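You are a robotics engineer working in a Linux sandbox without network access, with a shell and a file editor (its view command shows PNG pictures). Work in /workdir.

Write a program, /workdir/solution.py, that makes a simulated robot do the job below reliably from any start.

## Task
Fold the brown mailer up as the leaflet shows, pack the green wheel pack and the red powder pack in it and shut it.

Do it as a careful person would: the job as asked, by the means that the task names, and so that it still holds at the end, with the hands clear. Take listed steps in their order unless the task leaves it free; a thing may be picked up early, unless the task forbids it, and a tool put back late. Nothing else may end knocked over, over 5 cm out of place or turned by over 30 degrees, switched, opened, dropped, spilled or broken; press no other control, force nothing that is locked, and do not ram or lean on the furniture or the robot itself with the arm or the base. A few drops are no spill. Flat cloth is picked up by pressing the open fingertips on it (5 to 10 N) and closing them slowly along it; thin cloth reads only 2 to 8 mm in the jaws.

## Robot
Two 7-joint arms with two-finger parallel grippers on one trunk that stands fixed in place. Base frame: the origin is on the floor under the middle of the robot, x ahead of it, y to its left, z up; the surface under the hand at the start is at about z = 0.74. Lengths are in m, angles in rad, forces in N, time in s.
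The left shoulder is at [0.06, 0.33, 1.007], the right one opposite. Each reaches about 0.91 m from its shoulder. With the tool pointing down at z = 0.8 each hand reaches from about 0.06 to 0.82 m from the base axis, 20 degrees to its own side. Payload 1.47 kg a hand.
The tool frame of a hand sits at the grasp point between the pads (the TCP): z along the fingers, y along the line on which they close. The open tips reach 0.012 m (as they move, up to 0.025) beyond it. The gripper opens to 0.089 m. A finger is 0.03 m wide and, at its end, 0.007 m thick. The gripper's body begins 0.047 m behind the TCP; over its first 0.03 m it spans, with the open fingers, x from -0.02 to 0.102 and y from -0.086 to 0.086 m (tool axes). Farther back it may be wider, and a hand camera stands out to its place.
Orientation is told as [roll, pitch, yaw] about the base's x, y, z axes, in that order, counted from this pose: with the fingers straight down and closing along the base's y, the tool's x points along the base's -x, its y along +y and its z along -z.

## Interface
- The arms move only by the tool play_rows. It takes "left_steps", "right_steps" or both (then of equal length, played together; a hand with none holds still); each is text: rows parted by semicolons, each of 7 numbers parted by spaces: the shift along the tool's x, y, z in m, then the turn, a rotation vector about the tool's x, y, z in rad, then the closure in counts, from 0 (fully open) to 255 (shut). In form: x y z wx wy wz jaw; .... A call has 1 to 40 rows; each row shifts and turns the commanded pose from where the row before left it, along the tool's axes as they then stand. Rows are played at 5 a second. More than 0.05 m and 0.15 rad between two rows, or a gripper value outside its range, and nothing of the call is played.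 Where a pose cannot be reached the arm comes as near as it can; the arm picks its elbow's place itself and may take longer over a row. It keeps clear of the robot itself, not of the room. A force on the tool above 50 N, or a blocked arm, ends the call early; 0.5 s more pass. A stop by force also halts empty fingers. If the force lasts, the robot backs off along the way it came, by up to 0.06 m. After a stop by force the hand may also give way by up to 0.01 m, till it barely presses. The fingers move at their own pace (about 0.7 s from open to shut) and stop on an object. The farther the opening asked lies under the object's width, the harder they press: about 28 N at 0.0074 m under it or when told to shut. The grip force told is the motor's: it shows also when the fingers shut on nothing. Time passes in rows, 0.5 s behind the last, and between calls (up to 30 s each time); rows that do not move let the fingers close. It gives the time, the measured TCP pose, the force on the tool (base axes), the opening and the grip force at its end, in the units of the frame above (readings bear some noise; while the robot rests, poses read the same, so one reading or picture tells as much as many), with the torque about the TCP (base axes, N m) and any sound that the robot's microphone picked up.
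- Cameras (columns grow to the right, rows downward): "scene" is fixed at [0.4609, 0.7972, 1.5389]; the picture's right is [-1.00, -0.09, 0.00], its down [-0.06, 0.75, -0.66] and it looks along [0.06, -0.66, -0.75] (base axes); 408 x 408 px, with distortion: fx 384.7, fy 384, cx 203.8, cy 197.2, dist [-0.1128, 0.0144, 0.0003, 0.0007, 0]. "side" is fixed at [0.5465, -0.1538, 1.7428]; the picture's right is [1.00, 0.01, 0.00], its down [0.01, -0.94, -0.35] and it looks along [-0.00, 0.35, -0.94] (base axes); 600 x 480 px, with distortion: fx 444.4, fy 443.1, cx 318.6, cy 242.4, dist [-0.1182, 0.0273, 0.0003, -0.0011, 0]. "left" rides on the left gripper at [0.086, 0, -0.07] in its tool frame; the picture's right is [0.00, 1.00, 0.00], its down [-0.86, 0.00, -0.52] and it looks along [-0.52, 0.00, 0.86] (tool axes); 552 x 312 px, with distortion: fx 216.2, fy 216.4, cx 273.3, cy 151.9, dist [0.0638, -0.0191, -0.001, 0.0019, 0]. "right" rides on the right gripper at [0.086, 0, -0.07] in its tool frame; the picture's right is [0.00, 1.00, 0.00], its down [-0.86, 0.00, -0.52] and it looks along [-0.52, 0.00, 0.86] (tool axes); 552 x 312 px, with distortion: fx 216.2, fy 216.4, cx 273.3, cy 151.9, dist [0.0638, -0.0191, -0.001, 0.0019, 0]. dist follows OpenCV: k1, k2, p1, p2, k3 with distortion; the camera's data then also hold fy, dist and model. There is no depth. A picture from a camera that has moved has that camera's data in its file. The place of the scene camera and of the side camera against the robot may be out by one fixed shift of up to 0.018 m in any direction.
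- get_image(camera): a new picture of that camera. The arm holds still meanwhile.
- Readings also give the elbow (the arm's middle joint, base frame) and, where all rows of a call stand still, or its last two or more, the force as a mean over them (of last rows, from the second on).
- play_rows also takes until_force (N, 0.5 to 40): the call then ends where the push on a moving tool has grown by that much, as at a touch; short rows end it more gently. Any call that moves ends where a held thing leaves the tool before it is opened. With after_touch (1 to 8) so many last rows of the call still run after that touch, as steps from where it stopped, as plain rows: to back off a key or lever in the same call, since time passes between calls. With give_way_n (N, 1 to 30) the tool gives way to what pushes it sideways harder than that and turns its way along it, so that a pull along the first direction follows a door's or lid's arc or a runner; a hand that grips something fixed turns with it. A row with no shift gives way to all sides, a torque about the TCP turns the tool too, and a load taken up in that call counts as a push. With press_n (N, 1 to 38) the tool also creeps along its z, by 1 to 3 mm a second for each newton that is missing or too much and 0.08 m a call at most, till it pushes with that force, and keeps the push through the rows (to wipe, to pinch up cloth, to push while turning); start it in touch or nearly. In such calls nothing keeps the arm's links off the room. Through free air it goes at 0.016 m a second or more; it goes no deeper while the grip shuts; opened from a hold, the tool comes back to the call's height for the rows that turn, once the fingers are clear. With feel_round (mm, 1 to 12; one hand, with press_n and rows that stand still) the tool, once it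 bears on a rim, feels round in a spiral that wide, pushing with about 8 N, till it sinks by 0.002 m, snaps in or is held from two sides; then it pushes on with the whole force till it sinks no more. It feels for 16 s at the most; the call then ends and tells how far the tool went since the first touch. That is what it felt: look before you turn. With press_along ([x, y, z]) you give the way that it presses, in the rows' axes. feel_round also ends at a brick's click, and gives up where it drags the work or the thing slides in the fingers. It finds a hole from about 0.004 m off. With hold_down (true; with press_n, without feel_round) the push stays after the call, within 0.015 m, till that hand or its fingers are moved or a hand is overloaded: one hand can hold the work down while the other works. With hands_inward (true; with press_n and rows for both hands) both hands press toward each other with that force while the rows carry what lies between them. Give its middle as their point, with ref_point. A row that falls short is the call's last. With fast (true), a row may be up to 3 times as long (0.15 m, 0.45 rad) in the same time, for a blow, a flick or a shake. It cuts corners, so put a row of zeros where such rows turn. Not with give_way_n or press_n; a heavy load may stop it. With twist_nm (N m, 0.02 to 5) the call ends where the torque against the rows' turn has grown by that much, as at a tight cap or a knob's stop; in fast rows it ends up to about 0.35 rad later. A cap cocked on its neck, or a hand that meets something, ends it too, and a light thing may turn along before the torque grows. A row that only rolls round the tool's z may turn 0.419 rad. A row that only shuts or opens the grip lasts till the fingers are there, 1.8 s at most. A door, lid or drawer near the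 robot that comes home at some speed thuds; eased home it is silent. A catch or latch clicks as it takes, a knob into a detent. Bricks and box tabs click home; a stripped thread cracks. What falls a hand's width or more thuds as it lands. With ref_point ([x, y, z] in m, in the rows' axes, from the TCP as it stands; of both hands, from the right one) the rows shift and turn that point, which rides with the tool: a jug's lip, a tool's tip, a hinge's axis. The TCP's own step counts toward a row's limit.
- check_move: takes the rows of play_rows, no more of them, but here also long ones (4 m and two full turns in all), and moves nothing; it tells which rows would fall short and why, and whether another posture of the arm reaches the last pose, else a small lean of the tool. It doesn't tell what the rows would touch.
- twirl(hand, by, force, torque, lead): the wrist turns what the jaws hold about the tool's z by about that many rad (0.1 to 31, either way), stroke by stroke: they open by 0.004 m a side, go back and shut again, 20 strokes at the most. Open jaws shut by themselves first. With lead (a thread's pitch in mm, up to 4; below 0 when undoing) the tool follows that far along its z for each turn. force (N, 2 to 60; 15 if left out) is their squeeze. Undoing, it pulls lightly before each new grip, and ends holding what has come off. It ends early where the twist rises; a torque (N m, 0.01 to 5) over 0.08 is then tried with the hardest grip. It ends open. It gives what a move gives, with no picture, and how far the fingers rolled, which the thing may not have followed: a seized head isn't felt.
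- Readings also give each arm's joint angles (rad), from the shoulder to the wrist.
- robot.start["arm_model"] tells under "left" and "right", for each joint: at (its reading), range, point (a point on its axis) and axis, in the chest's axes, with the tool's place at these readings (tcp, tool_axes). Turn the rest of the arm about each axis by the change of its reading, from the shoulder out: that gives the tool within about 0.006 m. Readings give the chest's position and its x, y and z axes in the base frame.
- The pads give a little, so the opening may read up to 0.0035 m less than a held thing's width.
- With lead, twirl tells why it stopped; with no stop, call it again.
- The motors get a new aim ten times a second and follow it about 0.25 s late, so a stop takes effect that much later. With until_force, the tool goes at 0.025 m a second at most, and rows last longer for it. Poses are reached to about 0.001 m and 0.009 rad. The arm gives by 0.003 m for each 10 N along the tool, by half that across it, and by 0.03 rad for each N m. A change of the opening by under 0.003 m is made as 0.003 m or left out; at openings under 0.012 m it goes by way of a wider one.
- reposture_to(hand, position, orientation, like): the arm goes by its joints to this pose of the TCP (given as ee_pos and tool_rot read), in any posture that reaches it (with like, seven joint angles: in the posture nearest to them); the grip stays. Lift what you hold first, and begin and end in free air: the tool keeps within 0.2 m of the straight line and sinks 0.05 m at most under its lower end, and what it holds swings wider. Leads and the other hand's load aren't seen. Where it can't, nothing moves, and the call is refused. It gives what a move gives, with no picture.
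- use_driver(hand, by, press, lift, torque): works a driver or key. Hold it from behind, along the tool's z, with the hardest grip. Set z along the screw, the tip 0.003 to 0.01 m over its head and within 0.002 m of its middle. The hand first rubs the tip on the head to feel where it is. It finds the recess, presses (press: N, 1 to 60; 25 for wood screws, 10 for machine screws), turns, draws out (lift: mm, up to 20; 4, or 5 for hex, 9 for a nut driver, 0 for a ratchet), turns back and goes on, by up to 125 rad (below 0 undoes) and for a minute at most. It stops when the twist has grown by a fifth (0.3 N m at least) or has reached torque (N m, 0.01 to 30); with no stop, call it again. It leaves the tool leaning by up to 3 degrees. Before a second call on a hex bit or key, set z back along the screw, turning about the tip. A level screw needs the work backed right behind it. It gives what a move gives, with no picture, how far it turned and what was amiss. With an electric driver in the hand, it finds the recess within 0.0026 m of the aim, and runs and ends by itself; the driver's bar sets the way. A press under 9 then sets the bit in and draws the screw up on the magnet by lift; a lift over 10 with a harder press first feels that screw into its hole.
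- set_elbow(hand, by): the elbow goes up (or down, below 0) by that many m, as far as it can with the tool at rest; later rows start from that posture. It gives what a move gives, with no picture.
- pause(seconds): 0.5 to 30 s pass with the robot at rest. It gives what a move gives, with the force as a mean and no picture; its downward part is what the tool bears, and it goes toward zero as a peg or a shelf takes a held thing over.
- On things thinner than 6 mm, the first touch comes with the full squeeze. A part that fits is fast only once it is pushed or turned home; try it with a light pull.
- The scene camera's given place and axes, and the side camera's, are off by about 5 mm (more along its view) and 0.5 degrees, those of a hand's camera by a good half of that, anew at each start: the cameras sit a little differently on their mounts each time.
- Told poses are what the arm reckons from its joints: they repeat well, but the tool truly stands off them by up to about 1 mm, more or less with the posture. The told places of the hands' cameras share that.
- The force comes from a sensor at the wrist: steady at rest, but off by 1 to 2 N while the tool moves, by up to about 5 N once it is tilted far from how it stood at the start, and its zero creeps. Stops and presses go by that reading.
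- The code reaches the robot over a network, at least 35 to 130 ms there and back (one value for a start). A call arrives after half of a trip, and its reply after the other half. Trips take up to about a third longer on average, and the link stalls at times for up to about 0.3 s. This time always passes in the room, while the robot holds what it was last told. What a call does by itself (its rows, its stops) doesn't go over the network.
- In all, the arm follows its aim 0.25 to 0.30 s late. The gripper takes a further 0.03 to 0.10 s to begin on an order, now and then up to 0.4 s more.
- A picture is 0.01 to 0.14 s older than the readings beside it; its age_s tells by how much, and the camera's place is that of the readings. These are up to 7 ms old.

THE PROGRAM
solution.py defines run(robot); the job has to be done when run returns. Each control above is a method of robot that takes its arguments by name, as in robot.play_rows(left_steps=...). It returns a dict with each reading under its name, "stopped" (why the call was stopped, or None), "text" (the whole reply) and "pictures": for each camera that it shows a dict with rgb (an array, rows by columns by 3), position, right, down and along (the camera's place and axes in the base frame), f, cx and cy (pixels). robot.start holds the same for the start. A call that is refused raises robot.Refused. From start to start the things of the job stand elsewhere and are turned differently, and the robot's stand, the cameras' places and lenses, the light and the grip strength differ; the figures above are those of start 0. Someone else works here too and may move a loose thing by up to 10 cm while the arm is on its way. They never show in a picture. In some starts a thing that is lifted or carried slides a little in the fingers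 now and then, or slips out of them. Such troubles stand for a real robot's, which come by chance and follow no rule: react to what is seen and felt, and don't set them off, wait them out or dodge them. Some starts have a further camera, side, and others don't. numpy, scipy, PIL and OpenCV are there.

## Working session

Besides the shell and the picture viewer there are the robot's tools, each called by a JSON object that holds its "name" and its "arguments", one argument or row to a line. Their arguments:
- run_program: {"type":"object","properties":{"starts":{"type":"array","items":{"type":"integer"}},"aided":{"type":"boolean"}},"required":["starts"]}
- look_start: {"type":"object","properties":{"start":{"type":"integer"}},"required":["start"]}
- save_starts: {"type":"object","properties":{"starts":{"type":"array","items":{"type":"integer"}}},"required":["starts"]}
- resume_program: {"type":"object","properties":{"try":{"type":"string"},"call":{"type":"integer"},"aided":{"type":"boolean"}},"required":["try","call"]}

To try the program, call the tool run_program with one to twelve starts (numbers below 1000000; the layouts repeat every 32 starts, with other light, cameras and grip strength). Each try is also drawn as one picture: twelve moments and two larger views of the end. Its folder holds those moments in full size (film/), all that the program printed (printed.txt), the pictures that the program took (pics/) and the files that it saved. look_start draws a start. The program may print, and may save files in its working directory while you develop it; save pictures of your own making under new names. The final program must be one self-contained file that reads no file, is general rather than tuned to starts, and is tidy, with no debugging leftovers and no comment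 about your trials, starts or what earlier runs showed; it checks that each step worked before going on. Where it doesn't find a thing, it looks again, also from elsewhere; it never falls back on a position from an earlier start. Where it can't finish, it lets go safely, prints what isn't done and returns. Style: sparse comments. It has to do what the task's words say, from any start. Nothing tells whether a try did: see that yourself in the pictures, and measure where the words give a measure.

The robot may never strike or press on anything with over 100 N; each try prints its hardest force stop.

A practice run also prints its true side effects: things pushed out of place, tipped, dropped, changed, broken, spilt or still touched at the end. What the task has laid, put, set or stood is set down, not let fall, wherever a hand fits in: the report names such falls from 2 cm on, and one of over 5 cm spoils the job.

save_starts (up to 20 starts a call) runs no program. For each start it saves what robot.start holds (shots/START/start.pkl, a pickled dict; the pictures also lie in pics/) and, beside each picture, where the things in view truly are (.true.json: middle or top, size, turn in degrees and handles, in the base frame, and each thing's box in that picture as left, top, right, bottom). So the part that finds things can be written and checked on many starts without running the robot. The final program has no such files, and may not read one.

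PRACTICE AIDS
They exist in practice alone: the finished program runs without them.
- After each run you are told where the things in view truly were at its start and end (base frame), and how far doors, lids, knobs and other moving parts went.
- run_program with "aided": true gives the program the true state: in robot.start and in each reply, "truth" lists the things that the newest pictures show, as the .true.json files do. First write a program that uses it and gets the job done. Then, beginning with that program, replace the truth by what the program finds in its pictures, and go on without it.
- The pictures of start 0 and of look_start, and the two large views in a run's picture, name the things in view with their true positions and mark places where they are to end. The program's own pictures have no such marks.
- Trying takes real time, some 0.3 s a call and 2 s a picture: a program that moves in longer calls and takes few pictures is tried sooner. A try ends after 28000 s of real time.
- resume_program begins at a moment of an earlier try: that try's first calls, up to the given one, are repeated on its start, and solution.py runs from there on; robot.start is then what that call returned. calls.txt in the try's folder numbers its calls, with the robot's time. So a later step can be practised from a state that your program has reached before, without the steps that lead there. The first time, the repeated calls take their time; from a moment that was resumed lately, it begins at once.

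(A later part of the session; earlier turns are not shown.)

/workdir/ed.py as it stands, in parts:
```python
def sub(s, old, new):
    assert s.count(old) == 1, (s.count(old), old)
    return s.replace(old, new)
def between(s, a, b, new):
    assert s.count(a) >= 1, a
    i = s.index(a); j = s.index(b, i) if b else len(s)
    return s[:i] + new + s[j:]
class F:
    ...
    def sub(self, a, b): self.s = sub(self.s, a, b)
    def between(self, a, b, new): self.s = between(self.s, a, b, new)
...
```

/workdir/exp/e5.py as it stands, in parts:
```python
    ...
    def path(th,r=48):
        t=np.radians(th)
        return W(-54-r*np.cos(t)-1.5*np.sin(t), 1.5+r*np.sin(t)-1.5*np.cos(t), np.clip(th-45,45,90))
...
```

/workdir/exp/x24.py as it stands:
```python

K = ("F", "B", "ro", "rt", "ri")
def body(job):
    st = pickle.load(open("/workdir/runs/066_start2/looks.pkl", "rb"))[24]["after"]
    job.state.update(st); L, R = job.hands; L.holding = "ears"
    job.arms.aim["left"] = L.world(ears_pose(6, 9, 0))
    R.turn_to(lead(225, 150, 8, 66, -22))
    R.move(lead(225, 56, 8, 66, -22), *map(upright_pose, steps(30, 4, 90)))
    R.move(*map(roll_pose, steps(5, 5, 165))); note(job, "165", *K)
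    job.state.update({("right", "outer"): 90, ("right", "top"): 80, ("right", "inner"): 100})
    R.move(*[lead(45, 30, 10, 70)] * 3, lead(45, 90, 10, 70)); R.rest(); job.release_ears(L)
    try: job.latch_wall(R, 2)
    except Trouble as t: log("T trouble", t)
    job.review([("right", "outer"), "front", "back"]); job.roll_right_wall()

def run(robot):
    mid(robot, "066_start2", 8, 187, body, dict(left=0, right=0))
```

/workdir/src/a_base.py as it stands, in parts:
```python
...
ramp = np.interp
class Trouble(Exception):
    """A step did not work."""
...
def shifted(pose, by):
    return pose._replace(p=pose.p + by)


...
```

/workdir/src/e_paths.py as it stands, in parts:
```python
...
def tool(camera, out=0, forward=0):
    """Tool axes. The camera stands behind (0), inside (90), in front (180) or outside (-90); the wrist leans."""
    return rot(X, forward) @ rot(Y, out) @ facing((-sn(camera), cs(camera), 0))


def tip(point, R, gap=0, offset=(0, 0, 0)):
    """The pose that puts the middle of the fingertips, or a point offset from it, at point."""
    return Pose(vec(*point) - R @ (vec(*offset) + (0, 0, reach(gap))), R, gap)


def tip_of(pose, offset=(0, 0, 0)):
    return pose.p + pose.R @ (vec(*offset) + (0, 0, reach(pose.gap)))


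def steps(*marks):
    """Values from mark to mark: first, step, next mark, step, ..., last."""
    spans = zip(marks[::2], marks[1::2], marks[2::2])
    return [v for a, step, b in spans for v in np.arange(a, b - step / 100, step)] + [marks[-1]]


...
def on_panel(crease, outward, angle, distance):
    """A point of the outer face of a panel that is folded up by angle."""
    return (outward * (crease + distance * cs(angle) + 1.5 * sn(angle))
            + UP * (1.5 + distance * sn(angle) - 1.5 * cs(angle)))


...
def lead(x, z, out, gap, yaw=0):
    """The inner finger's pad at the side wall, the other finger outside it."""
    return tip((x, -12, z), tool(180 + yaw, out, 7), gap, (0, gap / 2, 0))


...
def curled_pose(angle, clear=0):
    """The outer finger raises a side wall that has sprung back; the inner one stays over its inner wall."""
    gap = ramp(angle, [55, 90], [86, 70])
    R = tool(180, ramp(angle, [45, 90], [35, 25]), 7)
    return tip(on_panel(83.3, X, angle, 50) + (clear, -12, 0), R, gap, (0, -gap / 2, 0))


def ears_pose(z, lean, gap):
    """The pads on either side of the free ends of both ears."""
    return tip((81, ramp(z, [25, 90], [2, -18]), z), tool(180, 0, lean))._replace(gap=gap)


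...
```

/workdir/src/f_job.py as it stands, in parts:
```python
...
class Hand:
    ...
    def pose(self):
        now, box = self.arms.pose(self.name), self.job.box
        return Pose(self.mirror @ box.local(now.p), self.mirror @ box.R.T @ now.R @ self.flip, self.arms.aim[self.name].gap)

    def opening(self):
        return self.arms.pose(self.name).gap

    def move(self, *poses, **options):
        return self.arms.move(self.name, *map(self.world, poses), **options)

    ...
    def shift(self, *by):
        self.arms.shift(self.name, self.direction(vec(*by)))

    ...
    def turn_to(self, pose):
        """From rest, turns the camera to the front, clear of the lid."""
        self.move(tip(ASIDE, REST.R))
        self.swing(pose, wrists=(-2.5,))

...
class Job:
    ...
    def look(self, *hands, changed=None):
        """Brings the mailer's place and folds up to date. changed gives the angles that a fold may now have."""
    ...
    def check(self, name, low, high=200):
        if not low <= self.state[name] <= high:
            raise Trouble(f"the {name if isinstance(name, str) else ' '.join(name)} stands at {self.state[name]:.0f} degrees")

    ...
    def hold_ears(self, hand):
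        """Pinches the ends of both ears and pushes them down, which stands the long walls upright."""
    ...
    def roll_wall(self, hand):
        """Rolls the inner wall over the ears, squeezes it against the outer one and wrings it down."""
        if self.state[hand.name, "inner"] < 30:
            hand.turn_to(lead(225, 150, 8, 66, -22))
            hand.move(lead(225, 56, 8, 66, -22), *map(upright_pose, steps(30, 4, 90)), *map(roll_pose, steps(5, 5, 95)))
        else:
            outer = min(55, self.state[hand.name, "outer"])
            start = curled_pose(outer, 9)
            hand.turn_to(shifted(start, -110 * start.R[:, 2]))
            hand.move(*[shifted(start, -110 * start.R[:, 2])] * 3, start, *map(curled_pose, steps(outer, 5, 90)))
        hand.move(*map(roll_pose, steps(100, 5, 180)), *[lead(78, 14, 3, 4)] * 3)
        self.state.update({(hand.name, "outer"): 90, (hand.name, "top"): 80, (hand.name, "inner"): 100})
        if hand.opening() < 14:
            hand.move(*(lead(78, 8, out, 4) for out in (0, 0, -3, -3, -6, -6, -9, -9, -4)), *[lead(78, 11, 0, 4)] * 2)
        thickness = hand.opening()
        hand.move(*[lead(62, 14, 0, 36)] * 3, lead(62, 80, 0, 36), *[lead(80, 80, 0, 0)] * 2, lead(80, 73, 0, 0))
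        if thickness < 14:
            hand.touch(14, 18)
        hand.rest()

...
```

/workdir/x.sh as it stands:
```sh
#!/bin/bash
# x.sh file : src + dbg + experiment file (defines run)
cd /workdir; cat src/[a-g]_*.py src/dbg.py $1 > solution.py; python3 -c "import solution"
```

```bash
cd /workdir && cut -c1-200 runs/071_start2/log.txt | tail -48
```

```text
== 8 experiment c178 t421 g[-392.5  125.    10. ] y-50 r[308.7  91.1   9. ] y31
   . c188 t441 n1 l[78.2 -0.1 10.7] F[ 0.2 -2.6  8.9] w2.9 r[268.9 -20.2 170.2] F[ 0.2 -0.  -0.1] E-320 J56 | e(-2.1 -0.3 0.4) F79 B85 lfe90 lbe90 rfe87 rbe85
   . c190 t452 n17 l[78.1  0.5 10.3] F[ 0.2 -1.4  7.7] w3.3 r[124.7 -11.4 108.1] F[ 0.8 -0.4  0.2] w66.0 E-304 J33 | e(-2.0 0.5 1.3) F80 B86 lfe90 lbe90 rfe89 ro89 rt5 ri4
   . c191 t460 n33 l[78.4  0.7 10. ] F[-0.1 -0.9  6.7] w3.3 r[ 75.7 -12.   13.3] F[ 0.1 -0.1  1.6] w28.4 E-249 J29 | e(-1.7 -0.3 0.7) F80 B86 lfe90 lbe90 rfe89 rbe89 ro89 rt67 ri97
T 165 c191 l[78.4  0.7 10. ] F[-0.1 -0.9  6.7] w3.3 r[ 75.7 -12.   13.3] F[ 0.1 -0.1  1.6] w28.4 E-249 J29 | F80.1 B86.0 ro89.1 rt67.1 ri97.0
   . c192 t462 n4 l[78.2  0.7  9.9] F[-0.7 -0.4  6.2] w3.3 r[ 78.6 -11.   83.5] F[ 0.4 -0.4  0. ] w70.0 E-294 J27 | e(-2.1 -1.1 0.4) F80 B86 lfe90 lbe90 rfe86 rbe86 ro51 rt36 ri50
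   . c193 t465 n2 l[78.3  0.7  9.9] F[-0.4 -0.8  6.7] w3.3 r[270.1 -18.7 170.3] F[ 0.3 -0.2  0.2] E-397 J46 | e(-2.1 -1.1 0.4) F80 B86 lfe90 lbe90 rfe86 rbe86 ro51
   . c195 t473 n1 l[78.1  0.7  9.7] F[-0.7 -0.2  5.9] w3.3 r[130.7 -20.2 190.3] F[ 0.2 -0.1 -0.2] E-312 J58 | e(-2.1 -1.2 0.3) F80 B86 lfe90 lbe90 ri50
   . c196 t475 n4 l[ 81.  -20.2  89.1] F[ 0.1  0.9 -1.2] w24.0 r[130.4 -19.7 189.9] F[ 0.   0.  -0.1] E-312 J58 | e(-2.1 -1.3 0.4) F78 B78 lfe84 lbe83 rt36 ri50
   . c197 t477 n2 l[269.7 -21.5 169.9] F[-0.1  0.3 -0.3] r[130.7 -19.7 189.9] F[ 0.3 -0.   0. ] E-312 J58 | e(-2.1 -1.4 0.3) F78 B78 rfe86 rbe86 ro50 rt36 ri50
   . c199 t486 n1 l[130.9 -19.6 189.6] F[-0.   0.8 -1.2] r[130.7 -19.7 189.8] F[ 0.4 -0.   0. ] E-312 J58 | e(-2.1 -1.4 0.2) B78 lfe84 lbe83 rfe86 rbe86 ro50 rt36 ri50
 L0 c201 t486 lr ag0.80/234 at(487 1 -87) e(-1.8 -1.3 0.0) | F80 B77/78 ro51/50 rt80/36 ri100/50
 L1 c203 t486 lr ag0.85/253 at(487 1 -87) e(-1.7 -1.3 0.1) | F79 B77/78 ro51/50 rt44/36 ri63/50
T trouble the right outer stands at 51 degrees
   . c204 t488 n1 l[129.6 -20.6 190.7] F[ 0.1  0.7 -0.7] r[130.5 -19.4 189.8] F[ 0.4 -0.  -0.1] E-312 J58 | e(-1.7 -1.3 0.1) B78 lfe84 lbe83 rfe86 rbe86 ro50 rt36 ri50
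 L2 c206 t488 lr ag0.84/239 at(487 1 -87) e(-2.0 -1.4 0.1) | F80 B77/78 ro51/50 rt44/36 ri63/50
 L3 c208 t488 lr ag0.84/234 at(487 1 -87) e(-2.0 -1.4 0.1) | F80 B77/78 rt44/36 ri63/50
   . c209 t490 n1 l[270.5 -20.4 169.5] F[-0.2  0.4 -0.6] r[130.7 -19.3 189.9] F[ 0.3 -0.2  0. ] E-312 J58 | e(-1.9 -1.4 0.1) F78 B78 rfe86 rbe86 ro50 rt36 ri50
   . c211 t498 n3 l[80.7  1.9 14.6] F[-0.4  0.5 -0.7] w29.9 r[130.6 -19.3 189.9] F[ 0.3 -0.3 -0.1] E-312 J58 | e(-2.0 -1.3 0.2) F78 B78 lfe84 lbe83 rt36 ri50
   . c212 t500 n4 l[80.9  1.9 15.9] F[-0.6  0.4 -0.6] w3.3 r[130.6 -19.3 189.9] F[ 0.3 -0.2 -0.3] E-312 J58 | e(0.7 -1.6 -0.2) F78 B78 lfe89 lbe89 rt36 ri50
   . c213 t502 n10 l[78.9  3.1 14.6] F[ 1.2 -3.6 12.3] w3.3 r[130.7 -19.6 190. ] F[ 0.4 -0.1 -0.2] E-312 J58 | e(-0.1 -3.2 -0.1) F77 B80 lfe91 lbe92 rt36 ri50
 L4 c214 t502 r ag0.77/94 at(489 3 -86) e(-2.0 -0.6 0.2) | F78/77 B78/80 lfe85/91 lbe85/92 rt44/36 ri63/50
   . c215 t504 n2 l[78.4  2.9  5.4] F[-0.2 -2.3 11.7] w3.3 r[132.4 -22.8 190. ] F[ 0.2 -0.1 -0.1] E-312 J58 | e(-2.0 -4.8 -0.3) F82 B90 lfe89 lbe89 ri50
 L5 c216 t504 r ag0.47/59 at(493 3 -86) e(-2.2 -0.4 0.2) | F82/82 B78/90 lfe85/89 lbe85/89 ri63/50
   . c217 t506 n2 l[77.3  2.   5.3] F[ 2.2 -8.1 21.5] w3.3 r[132.4 -28.4 190.2] F[ 0.3 -0.1  0. ] E-312 J58 | e(-3.2 -3.2 0.2) F82 B91 lfe89 lbe89 ri50
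 L6 c218 t506 r ag0.42/49 at(496 3 -86) e(-2.5 -1.0 0.4) | F83/82 B78/91 lfe85/89 ri63/50
   . c219 t508 n2 l[77.4  2.   5. ] F[  5.4 -12.3  32.7] w3.3 r[131.4 -31.8 190.2] F[ 0.2 -0.1 -0.2] E-312 J58 | e(-3.1 -3.0 0.4) F82 B91 lfe89 lbe89 ri50
 L7 c220 t508 r ag0.13/16 at(496 3 -86) e(-3.1 -3.0 0.4) | F83/82 B78/91 lfe85/89 ri63/50
  File "solution.py", line 1609, in <lambda>
    Job.plan = lambda job: (plan(job) + [None] * 3)[:index] + [("experiment", lambda: step(job), None)]
                                                                                      ~~~~^^^^^
  File "solution.py", line 1607, in step
    body(job)
    ~~~~^^^^^
  File "solution.py", line 1628, in body
    job.review([("right", "outer"), "front", "back"]); job.roll_right_wall()
                                                       ~~~~~~~~~~~~~~~~~~~^^
  File "solution.py", line 1222, in roll_right_wall
    self.hold_ears(self.left)
    ~~~~~~~~~~~~~~^^^^^^^^^^^
  File "solution.py", line 1166, in hold_ears
    self.look()
    ~~~~~~~~~^^
  File "solution.py", line 1556, in look2
    try: return look(*hands, **k)
                ~~~~^^^^^^^^^^^^^

== END c221 t508 FAIL 8 experiment: the mailer is not seen | e(-3.3 -3.0 0.5) F82 B91 lfe89 lbe89 ri50 g[-387.9  125.6   10. ] y-51 r[312.1  73.    9. ] y30
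```

```bash
cd /workdir && for d in runs/06[0-9]_*; do if grep -q "^== 8 roll" $d/log.txt 2>/dev/null; then echo "## $d"; awk '/^== 8 roll/{f=1} /^== 9/{f=0} f' $d/log.txt | grep -E "^ L|w[23]\.[0-9] r" | head -6 | sed -E 's/r\[[^]]*\] F\[[^]]*\]//; s/(lfe|lbe|rfe|rbe|ro|rt|ri)[0-9\/]+ ?//g' | cut -c1-130; fi; done
```

```text
## runs/061_start2
 L23 c183 t418 lr ag0.91/293 at(488 -3 -86) e(-1.8 -0.8 0.2) | F79 B70/70
   . c187 t430 n4 l[80.7  1.7 20.8] F[-0.8  0.1  1.7] w3.3  | e(-1.3 0.1 1.0) F78 B70 
   . c188 t432 n10 l[79.   2.6 11.1] F[-0.1 -2.3 10.3] w3.3  | e(-1.6 -1.9 0.5) F86 B83 
   . c189 t433 n1 l[79.   2.4  7.7] F[-0.9 -2.6  9.8] w3.3  | e(-1.6 -1.9 0.5) F90 B87 
 L24 c190 t433 r ag0.94/114 at(490 -3 -86) e(-1.7 0.4 -0.3) | F90/90 B86/87 
   . c191 t435 n1 l[78.8 -1.   7.4] F[-0.5 -2.5  9.9] w3.3  | e(-1.7 0.4 -0.3) F91 B87 
## runs/061_start3
 L21 c183 t426 lr ag0.91/269 at(487 0 -90) e(0.2 -0.8 -0.4) | F79 B71/72
   . c187 t438 n4 l[82.   2.  18.6] F[-0.5 -0.8  0. ] w3.3  | e(0.6 -0.1 0.0) F78 B72 
   . c188 t441 n10 l[79.2  2.1 10.1] F[ 1.1 -3.  10.2] w3.3  | e(-0.5 -1.2 -0.1) F85 B83 
   . c189 t441 n1 l[79.4  2.2  8.2] F[ 0.2 -3.   8.6] w3.3  | e(-0.5 -1.2 -0.1) F87 B86 
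 L22 c190 t441 r ag0.95/120 at(488 -0 -90) e(-0.1 -0.1 -0.5) | F88/87 B85/86 
   . c191 t443 n1 l[79.6  0.5  7.7] F[ 1.1 -2.4  7.9] w3.3  | e(-0.1 -0.1 -0.5) F88 B87 
## runs/061_start5
 L25 c195 t451 lr ag0.88/267 at(485 -1 -88) e(-0.1 -1.1 0.4) | F78 B71/73 L4/0
   . c199 t462 n4 l[81.3  2.4 20.1] F[-0.6  0.5 -0.2] w3.1  | e(-0.8 -0.5 0.7) F77 B73 
   . c200 t465 n10 l[79.6  2.1  8.7] F[-0.4 -2.2  8.3] w3.1  | e(-0.8 -1.5 0.4) F87 B87 
 L26 c201 t465 r ag0.83/100 at(486 -1 -88) e(-0.9 -0.4 0.2) | F88/87 B85/87 L4/0 
   . c202 t466 n1 l[79.5  0.8  8.3] F[-0.1 -1.8  7.5] w3.1  | e(-0.9 -0.4 0.2) F88 B87 
   . c204 t478 n17 l[79.5  1.2  7.3] F[-0.6 -0.6  6. ] w3.1  w66.0 | e(-0.8 0.5 0.7) F88 B88 
## runs/061_start6
 L21 c155 t370 lr ag0.89/283 at(486 -2 -87) e(1.0 -0.2 -0.0) | F80 B69/71
   . c159 t381 n4 l[81.1  2.1 19.1] F[-0.2  0.6  0. ] w3.2  | e(-0.2 -0.2 0.1) F79 B70 
   . c160 t383 n10 l[79.2  3.  10.1] F[-0.  -3.2 10.1] w3.2  | e(-0.6 -2.1 0.1) F86 B82 
   . c161 t384 n1 l[79.3  3.   7.4] F[ 0.  -2.5  9.1] w3.2  | e(-0.6 -2.1 0.1) F90 B85 
 L22 c162 t384 r ag0.87/112 at(489 -3 -88) e(0.1 1.0 -0.4) | F90/90 B84/85 
   . c163 t386 n1 l[80.1 -0.7  7.3] F[ 0.4 -2.5  9.3] w3.2  | e(0.1 1.0 -0.4) F90 B86 
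## runs/062_start2
 L29 c239 t552 lr ag0.89/298 at(490 -1 -85) e(-1.4 -0.8 0.4) | F76 B65
   . c243 t563 n4 l[80.9  1.5 23.1] F[-0.7  0.7  0.7] w3.3  | e(-1.6 0.6 1.3) F76 B66 
   . c244 t566 n10 l[79.1  2.  12.9] F[-0.5 -2.5 11.1] w3.3  | e(-2.3 -1.4 1.3) F84 B79 
 L30 c245 t566 r ag0.91/115 at(492 -1 -87) e(-2.1 0.2 -0.0) | F84/84 B79/79
   . c246 t566 n1 l[79.  -1.3 12.7] F[-0.4 -3.5 12.9] w3.3  | e(-2.1 0.2 -0.0) F84 B79 
 L31 c247 t566 r ag0.90/114 at(492 -1 -87) e(-2.2 0.2 0.0) | F85/84 B79/79 
## runs/066_start1
 L25 c222 t510 lr ag0.95/288 at(489 -6 -85) e(-0.2 0.8 -0.0) | F77 B73/73
   . c226 t521 n4 l[80.9  2.2 18.9] F[ 0.4 -0.4  1.1] w3.2  E-309 J59 | e(-0.6 -0.2 -0.2) F77 B74 
   . c227 t524 n10 l[79.   2.5 10.2] F[ 1.2 -3.   9. ] w3.2  E-310 J59 | e(-0.5 -0.9 -0.0) F84 B85 
 L26 c228 t524 r ag0.97/130 at(490 -7 -85) e(0.1 0.5 0.1) | F84/84 B84/85 
   . c229 t525 n1 l[80.4  1.1  8.4] F[ 0.3 -2.   8.1] w2.7  E-310 J59 | e(0.1 0.5 0.1) F86 B87 
 L27 c230 t525 r ag0.97/124 at(490 -7 -85) e(-0.1 0.8 -0.0) | F86/86 B86/87 
## runs/066_start2
 L23 c181 t424 lr ag0.92/291 at(485 1 -87) e(-1.6 -1.0 0.1) | F75 B72/73
   . c185 t436 n4 l[81.3  2.6 20.3] F[-0.   0.8 -0.5] w3.3  E-309 J58 | e(-0.9 -0.9 0.2) F74 B73 
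   . c186 t439 n10 l[78.9  1.6 10.8] F[ 0.3 -2.5  8.8] w3.3  E-309 J58 | e(-1.6 -2.2 -0.1) F79 B85 
 L24 c187 t439 r ag0.93/128 at(487 1 -87) e(-2.0 -0.2 0.2) | F80/79 B84/85 
   . c188 t440 n1 l[78.1 -0.1 10.5] F[ 0.8 -4.2 12.5] w2.9  E-309 J58 | e(-2.0 -0.2 0.2) F80 B86 
 L25 c189 t440 r ag0.96/131 at(487 1 -87) e(-2.3 0.1 0.2) | F80/80 B85/86 
```

```bash
cd /workdir && cat > /tmp/e.py <<'EOF'
import sys; sys.path.insert(0, "/workdir")
from ed import F
with F('f_job.py') as f:
    f.between('''    def hold_ears(self, hand):''', '''    def release_ears''', '''    def hold_ears(self, hand):
        """Pinches the ends of both ears and pushes them down, which stands the long walls upright."""
        front, back = self.state["front"], self.state["back"]
        top, lean = 8 + (87 - (front + back) / 2) / 1.13, np.clip(2.7 * (front - back), 8, 21)
        hand.turn_to(shifted(ears_pose(150, lean, 0), 140 * X))
        hand.move(shifted(ears_pose(110, lean, 30), 70 * X), ears_pose(90, lean, 30), ears_pose(top, lean, 30))
        hand.move(*[ears_pose(top, lean, 0)] * 4)
        hand.holding = "ears"
        if not 1 < hand.opening() < 5:
            raise Trouble("the ears are not gripped")
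        way = [ears_pose(top + share * (6 - top), lean + share * (9 - lean), 0) for share in steps(0.1, 0.1, 1)]
        z, lean = 6, 9
        for corrections_left in (3, 2, 1, 0):
            height = tip_of(hand.pose())[2]
            hand.move(*way, *[ears_pose(z, lean, 0)] * 2)
            for wall in ("front", "back"):
                self.state[wall] = min(90, self.state[wall] + 1.13 * (height - tip_of(hand.pose())[2]))
            self.look(changed={wall: [self.state[wall]] for wall in ("front", "back")})
            front, back = self.state["front"], self.state["back"]
            if min(front, back) > 84.5 or front > 87 or not corrections_left:
                break
            # Leaning the wrist forward favours the front wall.
            more = np.clip(2.5 * (back - front), 0, 20 - lean)
            deeper = max(0, min(87 - (front + back) / 2, 88.5 - front) - more / 4) / 1.13
            z, lean, way = max(0, z - deeper), lean + more, []
        # Past upright, the front wall gets under the side wall's top. A lighter push keeps it from creeping there.
        hand.shift(0, 0, max(0, tip_of(hand.pose())[2] - 1.5 - z))
        self.check("front", 78, 90.5)

''')
EOF
python3 /tmp/e.py; cat ed.py; grep -n "def release_ears" -B3 src/f_job.py; ./x.sh exp/x24.py
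```

```text
def sub(s, old, new):
    assert s.count(old) == 1, (s.count(old), old)
    return s.replace(old, new)
def between(s, a, b, new):
    assert s.count(a) >= 1, a
    i = s.index(a); j = s.index(b, i) if b else len(s)
    return s[:i] + new + s[j:]
class F:
    def __init__(self, name): self.name = '/workdir/src/' + name
    def __enter__(self): self.s = open(self.name).read(); return self
    def sub(self, a, b): self.s = sub(self.s, a, b)
    def between(self, a, b, new): self.s = between(self.s, a, b, new)
    def __exit__(self, t, *a):
        if t is None: open(self.name, 'w').write(self.s)
429-        hand.shift(0, 0, max(0, tip_of(hand.pose())[2] - 1.5 - z))
430-        self.check("front", 78, 90.5)
431-
432:    def release_ears(self, hand):
```

{"name": "resume_program", "arguments": {
  "try": "066_start2",
  "call": 187,
  "aided": true
}}

```text
start 2: the program ran to its end; ended at 509 s after 33 calls; force stops 0; side effects: ml box left front ear is still touched; ml box left back ear is still touched; picture: runs/072_start2/film.png
truly, at the start (base frame, m): brown mailer middle [0.525, 0.081, 0.741], turned 49.0 degrees; green wheel pack middle [0.592, 0.399, 0.75], turned -137.0 degrees; brown mailer inside top [0.522, 0.084, 0.743], turned 49.0 degrees; red powder pack middle [0.566, -0.211, 0.749], turned -56.0 degrees; brown mailer left inner wall middle [0.404, -0.058, 0.741], turned to 0.0 degrees (shut 90.0, open 0.0); brown mailer left wall top middle [0.426, -0.032, 0.741], turned to 0.0 degrees (shut 90.0, open 0.0); brown mailer left front ear middle [0.52, -0.053, 0.741], turned to -0.0 degrees (shut 90.0, open 0.0); brown mailer left outer wall middle [0.449, -0.006, 0.741], turned to -0.0 degrees (shut 90.0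, open 0.0); brown mailer left back ear middle [0.393, 0.058, 0.741], turned to 0.0 degrees (shut 90.0, open 0.0); brown mailer front wall middle [0.589, 0.025, 0.741], turned to 0.0 degrees (shut 90.0, open 0.0); brown mailer lid middle [0.397, 0.193, 0.741], turned to -0.0 degrees (shut 90.0, open 0.0); brown mailer right lid wing middle [0.46, 0.264, 0.741], turned to 0.0 degrees (shut 90.0, open 0.0); brown mailer back wall middle [0.461, 0.137, 0.741], turned to -0.0 degrees (shut 90.0, open 0.0); brown mailer tuck flap middle [0.337, 0.245, 0.741], turned to -0.0 degrees (shut 90.0, open 0.0); brown mailer right back ear middle [0.53, 0.214, 0.741], turned to 0.0 degrees (shut 90.0, open 0.0); brown mailer left lid wing middle [0.335, 0.121, 0.741], turned to 0.0 degrees (shut 90.0, open 0.0)
truly, at the end (base frame, m): brown mailer middle [0.488, 0.005, 0.742], turned -87.0 degrees; green wheel pack middle [0.592, 0.399, 0.75], turned -137.0 degrees; brown mailer inside top [0.492, 0.005, 0.743], turned -87.0 degrees; red powder pack middle [0.592, -0.303, 0.749], turned -56.0 degrees; brown mailer left front ear middle [0.452, 0.083, 0.772], turned to 89.8 degrees (shut 90.0, open 0.0); brown mailer left back ear middle [0.515, 0.086, 0.773], turned to 89.7 degrees (shut 90.0, open 0.0); brown mailer left outer wall middle [0.481, 0.119, 0.742], turned to 0.3 degrees (shut 90.0, open 0.0); brown mailer left wall top middle [0.479, 0.154, 0.742], turned to -0.1 degrees (shut 90.0, open 0.0); brown mailer front wall middle [0.433, 0.001, 0.773], turned to 88.4 degrees (shut 90.0, open 0.0); brown mailer back wall middle [0.543, 0.008, 0.773], turned to 87.3 degrees (shut 90.0, open 0.0); brown mailer left lid wing middle [0.542, 0.103, 0.857], turned to 0.0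 degrees (shut 90.0, open 0.0); brown mailer left inner wall middle [0.477, 0.188, 0.742], turned to 0.3 degrees (shut 90.0, open 0.0); brown mailer lid middle [0.547, 0.008, 0.857], turned to 0.2 degrees (shut 90.0, open 0.0); brown mailer right back ear middle [0.525, -0.075, 0.773], turned to 85.4 degrees (shut 90.0, open 0.0); brown mailer right outer wall middle [0.494, -0.099, 0.766], turned to 49.6 degrees (shut 90.0, open 0.0); brown mailer right lid wing middle [0.552, -0.087, 0.857], turned to 1.2 degrees (shut 90.0, open 0.0)
truly, parts that move: brown mailer left inner wall turns from 90 (shut) to 0 (open) degrees: 0 at the start, 0 to 0.4 on the way, 0.3 at the end; brown mailer left wall top turns from 90 (shut) to 0 (open) degrees: 0 at the start, -0.4 to 0 on the way, -0.1 at the end; brown mailer left front ear turns from 90 (shut) to 0 (open) degrees: -0 at the start, -0 to 91.6 on the way, 89.8 at the end; brown mailer left outer wall turns from 90 (shut) to 0 (open) degrees: -0 at the start, -0 to 0.6 on the way, 0.3 at the end; brown mailer left back ear turns from 90 (shut) to 0 (open) degrees: 0 at the start, 0 to 91.7 on the way, 89.7 at the end; brown mailer front wall turns from 90 (shut) to 0 (open) degrees: 0 at the start, 0 to 88.4 on the way, 88.4 at the end; brown mailer lid turns from 90 (shut) to 0 (open) degrees: -0 at the start, -0 to 0.2 on the way, 0.2 at the end; brown mailer right lid wing turns from 90 (shut) to 0 (open) degrees: 0 at the start, 0 to 1.3 on the way, 1.2 at the end
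```

```bash
cd /workdir && cut -c1-190 runs/072_start2/log.txt | tail -22
```

```text
    Job.plan = lambda job: (plan(job) + [None] * 3)[:index] + [("experiment", lambda: step(job), None)]
                                                                                      ~~~~^^^^^
  File "solution.py", line 1610, in step
    body(job)
    ~~~~^^^^^
  File "solution.py", line 1631, in body
    job.review([("right", "outer"), "front", "back"]); job.roll_right_wall()
                                                       ~~~~~~~~~~~~~~~~~~~^^
  File "solution.py", line 1226, in roll_right_wall
    self.roll_wall(self.right)
    ~~~~~~~~~~~~~~^^^^^^^^^^^^
  File "solution.py", line 1186, in roll_wall
    hand.turn_to(shifted(start, -110 * start.R[:, 2]))
    ~~~~~~~~~~~~^^^^^^^^^^^^^^^^^^^^^^^^^^^^^^^^^^^^^^
  File "solution.py", line 820, in turn_to
    self.swing(pose, wrists=(-2.5,))
    ~~~~~~~~~~^^^^^^^^^^^^^^^^^^^^^^
  File "solution.py", line 815, in swing
    self.arms.swing(self.name, self.world(pose), **posture)
    ~~~~~~~~~~~~~~~^^^^^^^^^^^^^^^^^^^^^^^^^^^^^^^^^^^^^^^^

== END c220 t509 FAIL 8 experiment: the arm was stopped (stopped (right hand): the arm was blocked (forearm on something outside); the commanded pose is now the measured one) | e(0.7 0.3 -0.
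```

```bash
cd /workdir && cut -c1-190 runs/072_start2/log.txt | grep -v '^  File\|^    ' | sed -n '14,30p'; tail -3 runs/072_start2/calls.txt | cut -c1-400; ls runs/072_start2/film
```

```text
T trouble the right outer stands at 50 degrees
   . c204 t486 n1 l[129.8 -19.8 189.8] F[ 0.2  0.7 -0.5] r[129.7 -19.4 189.9] F[ 0.2 -0.3 -0.1] E-312 J58 | e(-1.7 -1.2 0.1) B79 lfe84 lbe83 rfe86 rbe86 ro50 rt36 ri49
 L2 c206 t486 lr ag0.88/253 at(486 1 -87) e(-1.6 -1.3 0.2) | F80 B77/79 ro50/50 rt44/36 ri63/49
 L3 c208 t486 lr ag0.85/236 at(487 1 -87) e(-1.7 -1.2 0.1) | F80 B77/79 rt44/36 ri63/49
   . c209 t489 n1 l[270.4 -20.3 169.8] F[ 0.1  0.5 -0.5] r[129.9 -20.2 190. ] F[ 0.2 -0.1 -0.3] E-312 J58 | e(-1.6 -1.2 0.2) F78 B79 rfe86 rbe86 ro50 rt36 ri49
   . c211 t497 n3 l[79.9  1.7 15. ] F[ 0.2  0.8 -0.5] w29.9 r[129.8 -20.1 189.9] F[ 0.2 -0.2 -0.1] E-312 J58 | e(-1.5 -1.2 0.1) F78 B78 lfe84 lbe83 rt36 ri49
   . c212 t498 n4 l[81.8  1.5 15.4] F[-0.   0.8 -0.6] w3.3 r[129.8 -20.  189.9] F[ 0.2 -0.1  0. ] E-312 J58 | e(1.0 -1.4 -0.2) F78 B78 lfe89 lbe89 rt36 ri49
   . c213 t501 n12 l[78.8  2.6 14.7] F[ 1.3 -3.  13.3] w3.3 r[129.8 -20.3 190.1] F[ 0.3 -0.1  0. ] E-312 J58 | e(-0.1 -1.8 -0.0) F79 B78 lfe92 lbe92 rt36 ri49
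 L4 c214 t501 r ag0.78/93 at(487 3 -86) e(-2.1 -0.8 0.4) | F80/79 B77/78 lfe85/92 lbe85/92 rt44/36 ri63/49
   . c215 t503 n2 l[78.5  2.2  6.8] F[-0.8 -2.4  9.5] w3.3 r[131.7 -22.1 190. ] F[ 0.3 -0.1  0.1] E-312 J58 | e(-2.1 -1.4 0.2) F88 B87 lfe90 lbe90 ri49
 L5 c216 t503 r ag0.73/78 at(488 4 -87) e(-2.9 -0.4 -0.2) | F89/88 B86/87 lfe85/90 lbe85/90 ri63/49
   . c217 t504 n1 l[80.5  0.4  7. ] F[-0.6  0.3  1.3] w3.3 r[132.6 -22.1 189.9] F[ 0.3 -0.1  0. ] E-312 J58 | e(0.1 0.3 0.1) F88 B87 lfe90 lbe90 ri49
   . c218 t505 n1 l[80.4  0.5  7. ] F[ 0.3 -0.8  2.2] w3.3 r[270.3 -20.  170.3] F[-0.  -0.1 -0.5] E-328 J56 | e(0.1 -0.2 -0.0) F88 B87 lfe90 lbe90 rbe85 ro50 ri49
  >> c219 ['the right forearm leant on something, up to 14 N', 'stopped (right hand): the arm was blocked (forearm on something outside); the commanded pose is now the measured one']

== END c220 t509 FAIL 8 experiment: the arm was stopped (stopped (right hand): the arm was blocked (forearm on something outside); the commanded pose is now the measured one) | e(0.7 0.3 -0.
218 505.2 s play_rows
219 509.2 s reposture_to
220 509.2 s get_image
00_439s.png
01_439s.png
02_463s.png
03_463s.png
04_463s.png
05_487s.png
06_487s.png
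07_509s.png
08_509s.png
09_509s.png
10_509s.png
11_509s.png
```

View /workdir/runs/072_start2/film.png

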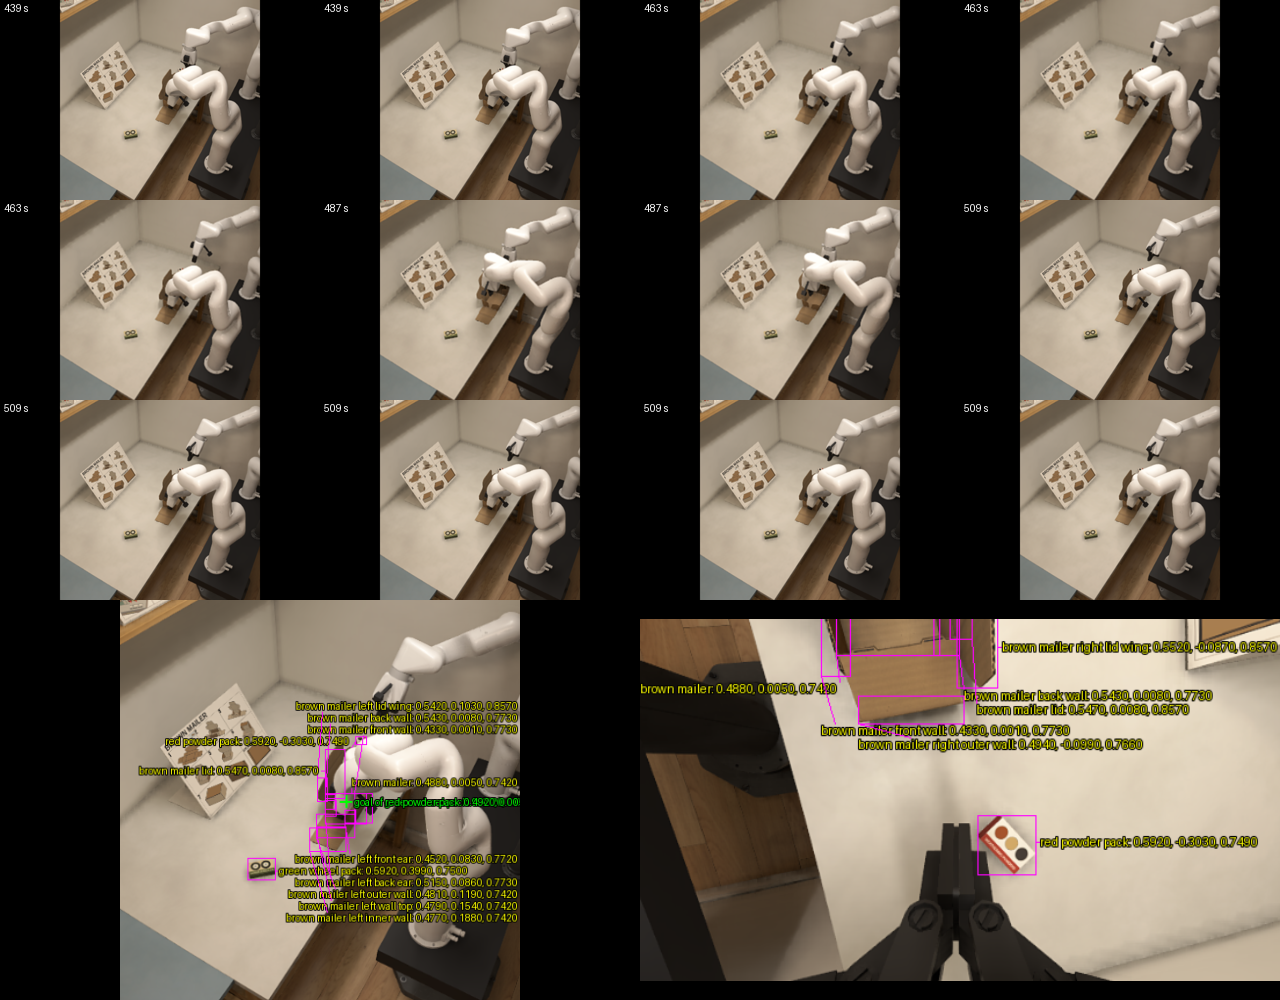

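```bash
cd /workdir && cat > /tmp/e.py <<'EOF'
import sys; sys.path.insert(0, "/workdir")
from ed import F
with F('f_job.py') as f:
    f.sub('''        if self.state[hand.name, "inner"] < 30:
            hand.turn_to(lead(225, 150, 8, 66, -22))
            hand.move(''', '''        hand.turn_to(lead(225, 150, 8, 66, -22))
        if self.state[hand.name, "inner"] < 30:
            hand.move(''')
    f.sub('''            hand.turn_to(shifted(start, -110 * start.R[:, 2]))
            hand.move(*[shifted(start, -110 * start.R[:, 2])] * 3, start, *map(curled_pose, steps(outer, 5, 90)))
''', '''            hand.move(*[shifted(start, -90 * start.R[:, 2])] * 2, start, *map(curled_pose, steps(outer, 5, 90)))
''')
with F('e_paths.py') as f:
    f.sub('''    R = tool(180, ramp(angle, [45, 90], [35, 25]), 7)
    return tip(on_panel(83.3, X, angle, 50) + (clear, -12, 0), R, gap, (0, -gap / 2, 0))''',
    '''    return tip(on_panel(83.3, X, angle, 55) + (clear, -12, 0), tool(180, 24, 7), gap, (0, -gap / 2, 0))''')
EOF
python3 /tmp/e.py; ./x.sh exp/x24.py
```

```text
(no output)
```

{"name": "resume_program", "arguments": {
  "try": "066_start2",
  "call": 187,
  "aided": true
}}

```text
start 2: the program ran to its end; ended at 505 s after 32 calls; force stops 0; side effects: ml box is still touched; ml box left front ear is still touched; ml box left back ear is still touched; ml box left side is still touched; picture: runs/073_start2/film.png
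truly, at the start (base frame, m): brown mailer middle [0.525, 0.081, 0.741], turned 49.0 degrees; green wheel pack middle [0.592, 0.399, 0.75], turned -137.0 degrees; brown mailer inside top [0.522, 0.084, 0.743], turned 49.0 degrees; red powder pack middle [0.566, -0.211, 0.749], turned -56.0 degrees; brown mailer left inner wall middle [0.404, -0.058, 0.741], turned to 0.0 degrees (shut 90.0, open 0.0); brown mailer left wall top middle [0.426, -0.032, 0.741], turned to 0.0 degrees (shut 90.0, open 0.0); brown mailer left front ear middle [0.52, -0.053, 0.741], turned to -0.0 degrees (shut 90.0, open 0.0); brown mailer left outer wall middle [0.449, -0.006, 0.741], turned to -0.0 degrees (shut 90.0, open 0.0); brown mailer left back ear middle [0.393, 0.058, 0.741], turned to 0.0 degrees (shut 90.0, open 0.0); brown mailer front wall middle [0.589, 0.025, 0.741], turned to 0.0 degrees (shut 90.0, open 0.0); brown mailer lid middle [0.397, 0.193, 0.741], turned to -0.0 degrees (shut 90.0, open 0.0); brown mailer right lid wing middle [0.46, 0.264, 0.741], turned to 0.0 degrees (shut 90.0, open 0.0); brown mailer back wall middle [0.461, 0.137, 0.741], turned to -0.0 degrees (shut 90.0, open 0.0); brown mailer tuck flap middle [0.337, 0.245, 0.741], turned to -0.0 degrees (shut 90.0, open 0.0); brown mailer right back ear middle [0.53, 0.214, 0.741], turned to 0.0 degrees (shut 90.0, open 0.0); brown mailer left lid wing middle [0.335, 0.121, 0.741], turned to 0.0 degrees (shut 90.0, open 0.0)
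truly, at the end (base frame, m): brown mailer middle [0.488, 0.003, 0.742], turned -87.0 degrees; green wheel pack middle [0.592, 0.399, 0.75], turned -137.0 degrees; brown mailer inside top [0.492, 0.004, 0.743], turned -87.0 degrees; red powder pack middle [0.592, -0.303, 0.749], turned -56.0 degrees; brown mailer left front ear middle [0.454, 0.082, 0.772], turned to 89.1 degrees (shut 90.0, open 0.0); brown mailer left back ear middle [0.514, 0.085, 0.772], turned to 89.1 degrees (shut 90.0, open 0.0); brown mailer left outer wall middle [0.482, 0.118, 0.742], turned to 0.4 degrees (shut 90.0, open 0.0); brown mailer left wall top middle [0.48, 0.153, 0.742], turned to -0.4 degrees (shut 90.0, open 0.0); brown mailer front wall middle [0.434, 0.0, 0.773], turned to 90.1 degrees (shut 90.0, open 0.0); brown mailer back wall middle [0.543, 0.006, 0.773], turned to 89.1 degrees (shut 90.0, open 0.0); brown mailer left lid wing middle [0.538, 0.101, 0.857], turned to 0.0 degrees (shut 90.0, open 0.0); brown mailer left inner wall middle [0.478, 0.187, 0.742], turned to 0.3 degrees (shut 90.0, open 0.0); brown mailer right lid wing middle [0.548, -0.089, 0.857], turned to 1.2 degrees (shut 90.0, open 0.0); brown mailer lid middle [0.544, 0.006, 0.857], turned to 0.2 degrees (shut 90.0, open 0.0); brown mailer right inner wall middle [0.494, -0.099, 0.818], turned to 50.8 degrees (shut 90.0, open 0.0); brown mailer tuck flap middle [0.545, 0.006, 0.937], turned to 0.2 degrees (shut 90.0, open 0.0)
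truly, parts that move: brown mailer left inner wall turns from 90 (shut) to 0 (open) degrees: 0 at the start, 0 to 0.4 on the way, 0.3 at the end; brown mailer left wall top turns from 90 (shut) to 0 (open) degrees: 0 at the start, -0.4 to 0 on the way, -0.4 at the end; brown mailer left front ear turns from 90 (shut) to 0 (open) degrees: -0 at the start, -0 to 91.2 on the way, 89.1 at the end; brown mailer left outer wall turns from 90 (shut) to 0 (open) degrees: -0 at the start, -0 to 0.6 on the way, 0.4 at the end; brown mailer left back ear turns from 90 (shut) to 0 (open) degrees: 0 at the start, 0 to 91.2 on the way, 89.1 at the end; brown mailer front wall turns from 90 (shut) to 0 (open) degrees: 0 at the start, 0 to 90.1 on the way, 90.1 at the end; brown mailer lid turns from 90 (shut) to 0 (open) degrees: -0 at the start, -0 to 0.2 on the way, 0.2 at the end; brown mailer right lid wing turns from 90 (shut) to 0 (open) degrees: 0 at the start, 0 to 1.3 on the way, 1.2 at the end
```

```bash
cd /workdir && cut -c1-200 runs/073_start2/log.txt | grep -v '^  File\|^    ' | sed -n '19,60p'
```

```text
 L3 c209 t487 lr ag0.85/236 at(486 1 -87) e(-1.8 -1.2 0.1) | F80 B77/79 rt44/36 ri63/51
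   . c210 t490 n1 l[270.1 -20.3 170. ] F[-0.2  0.4 -0.2] r[130.5 -19.9 189.8] F[ 0.2 -0.  -0.2] E-312 J58 | e(-1.7 -1.3 0.1) F78 B79 rfe86 rbe86 ro51 rt36 ri51
   . c212 t498 n3 l[80.9  2.1 14.5] F[-0.3  0.5 -0.7] w29.9 r[130.3 -19.8 189.9] F[ 0.4 -0.1  0. ] E-312 J58 | e(-1.7 -1.3 0.1) F78 B78 lfe84 lbe83 rt36 ri51
   . c213 t500 n4 l[81.   2.2 15.4] F[-0.3  0.9 -0.1] w3.3 r[130.4 -19.8 189.9] F[ 0.3 -0.1  0.1] E-312 J58 | e(-0.1 -1.4 -0.1) F78 B78 lfe89 lbe89 rt36 ri51
   . c214 t502 n12 l[79.1  2.2 14.8] F[ 0.7 -3.6 13.4] w3.3 r[130.4 -20.1 190.1] F[ 0.4 -0.2 -0.1] E-312 J58 | e(-0.2 -1.5 -0.0) F79 B78 lfe91 lbe91 rt36 ri51
 L4 c215 t502 r ag0.72/87 at(487 3 -87) e(-2.2 -0.9 0.1) | F80/79 B77/78 lfe85/91 lbe85/91 rt44/36 ri63/51
   . c216 t504 n2 l[78.6  2.1  5.5] F[-1.7 -1.9  7.6] w3.3 r[132.4 -20.9 190. ] F[ 0.5 -0.2  0. ] E-312 J58 | e(-2.2 -1.0 0.1) F90 B89 lfe89 lbe89 ri51
 L5 c217 t504 r ag0.67/71 at(488 3 -87) e(-2.1 -0.1 -0.3) | F91/90 B88/89 lfe85/89 ri63/51
   . c218 t505 n1 l[80.8  0.3  5.7] F[-0.5  0.4  1.2] w3.3 r[132.5 -20.7 189.9] F[ 0.2 -0.1  0. ] E-312 J58 | e(-0.1 -0.2 -0.3) F90 B89 lfe89 lbe89 ri51

== END c219 t505 FAIL 8 experiment: the front stands at 91 degrees | e(-0.1 -0.2 -0.3) F90 B89 lfe89 lbe89 ri51 g[-390.4  123.    10. ] y-50 r[310.8  89.3   9. ] y31
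```

```bash
cd /workdir && cat > /tmp/e.py <<'EOF'
import sys; sys.path.insert(0, "/workdir")
from ed import F
with F('f_job.py') as f:
    f.sub('''            # Leaning the wrist forward favours the front wall.
            more = np.clip(2.5 * (back - front), 0, 20 - lean)
            deeper = max(0, min(87 - (front + back) / 2, 88.5 - front) - more / 4) / 1.13
            z, lean, way = max(0, z - deeper), lean + more, []
''', '''            # Leaning the wrist forward favours the front wall, and rocking it frees ears that stick.
            more = np.clip(2.5 * (back - front), 0, 20 - lean)
            z, lean = z - np.clip(min(87 - (front + back) / 2, 88.5 - front) - more / 4, 0, 2), lean + more
            way = [ears_pose(z, lean + rock, 0) for rock in (-3, -3, 0)]
''')
EOF
python3 /tmp/e.py; ./x.sh exp/x24.py
```

```text
(no output)
```

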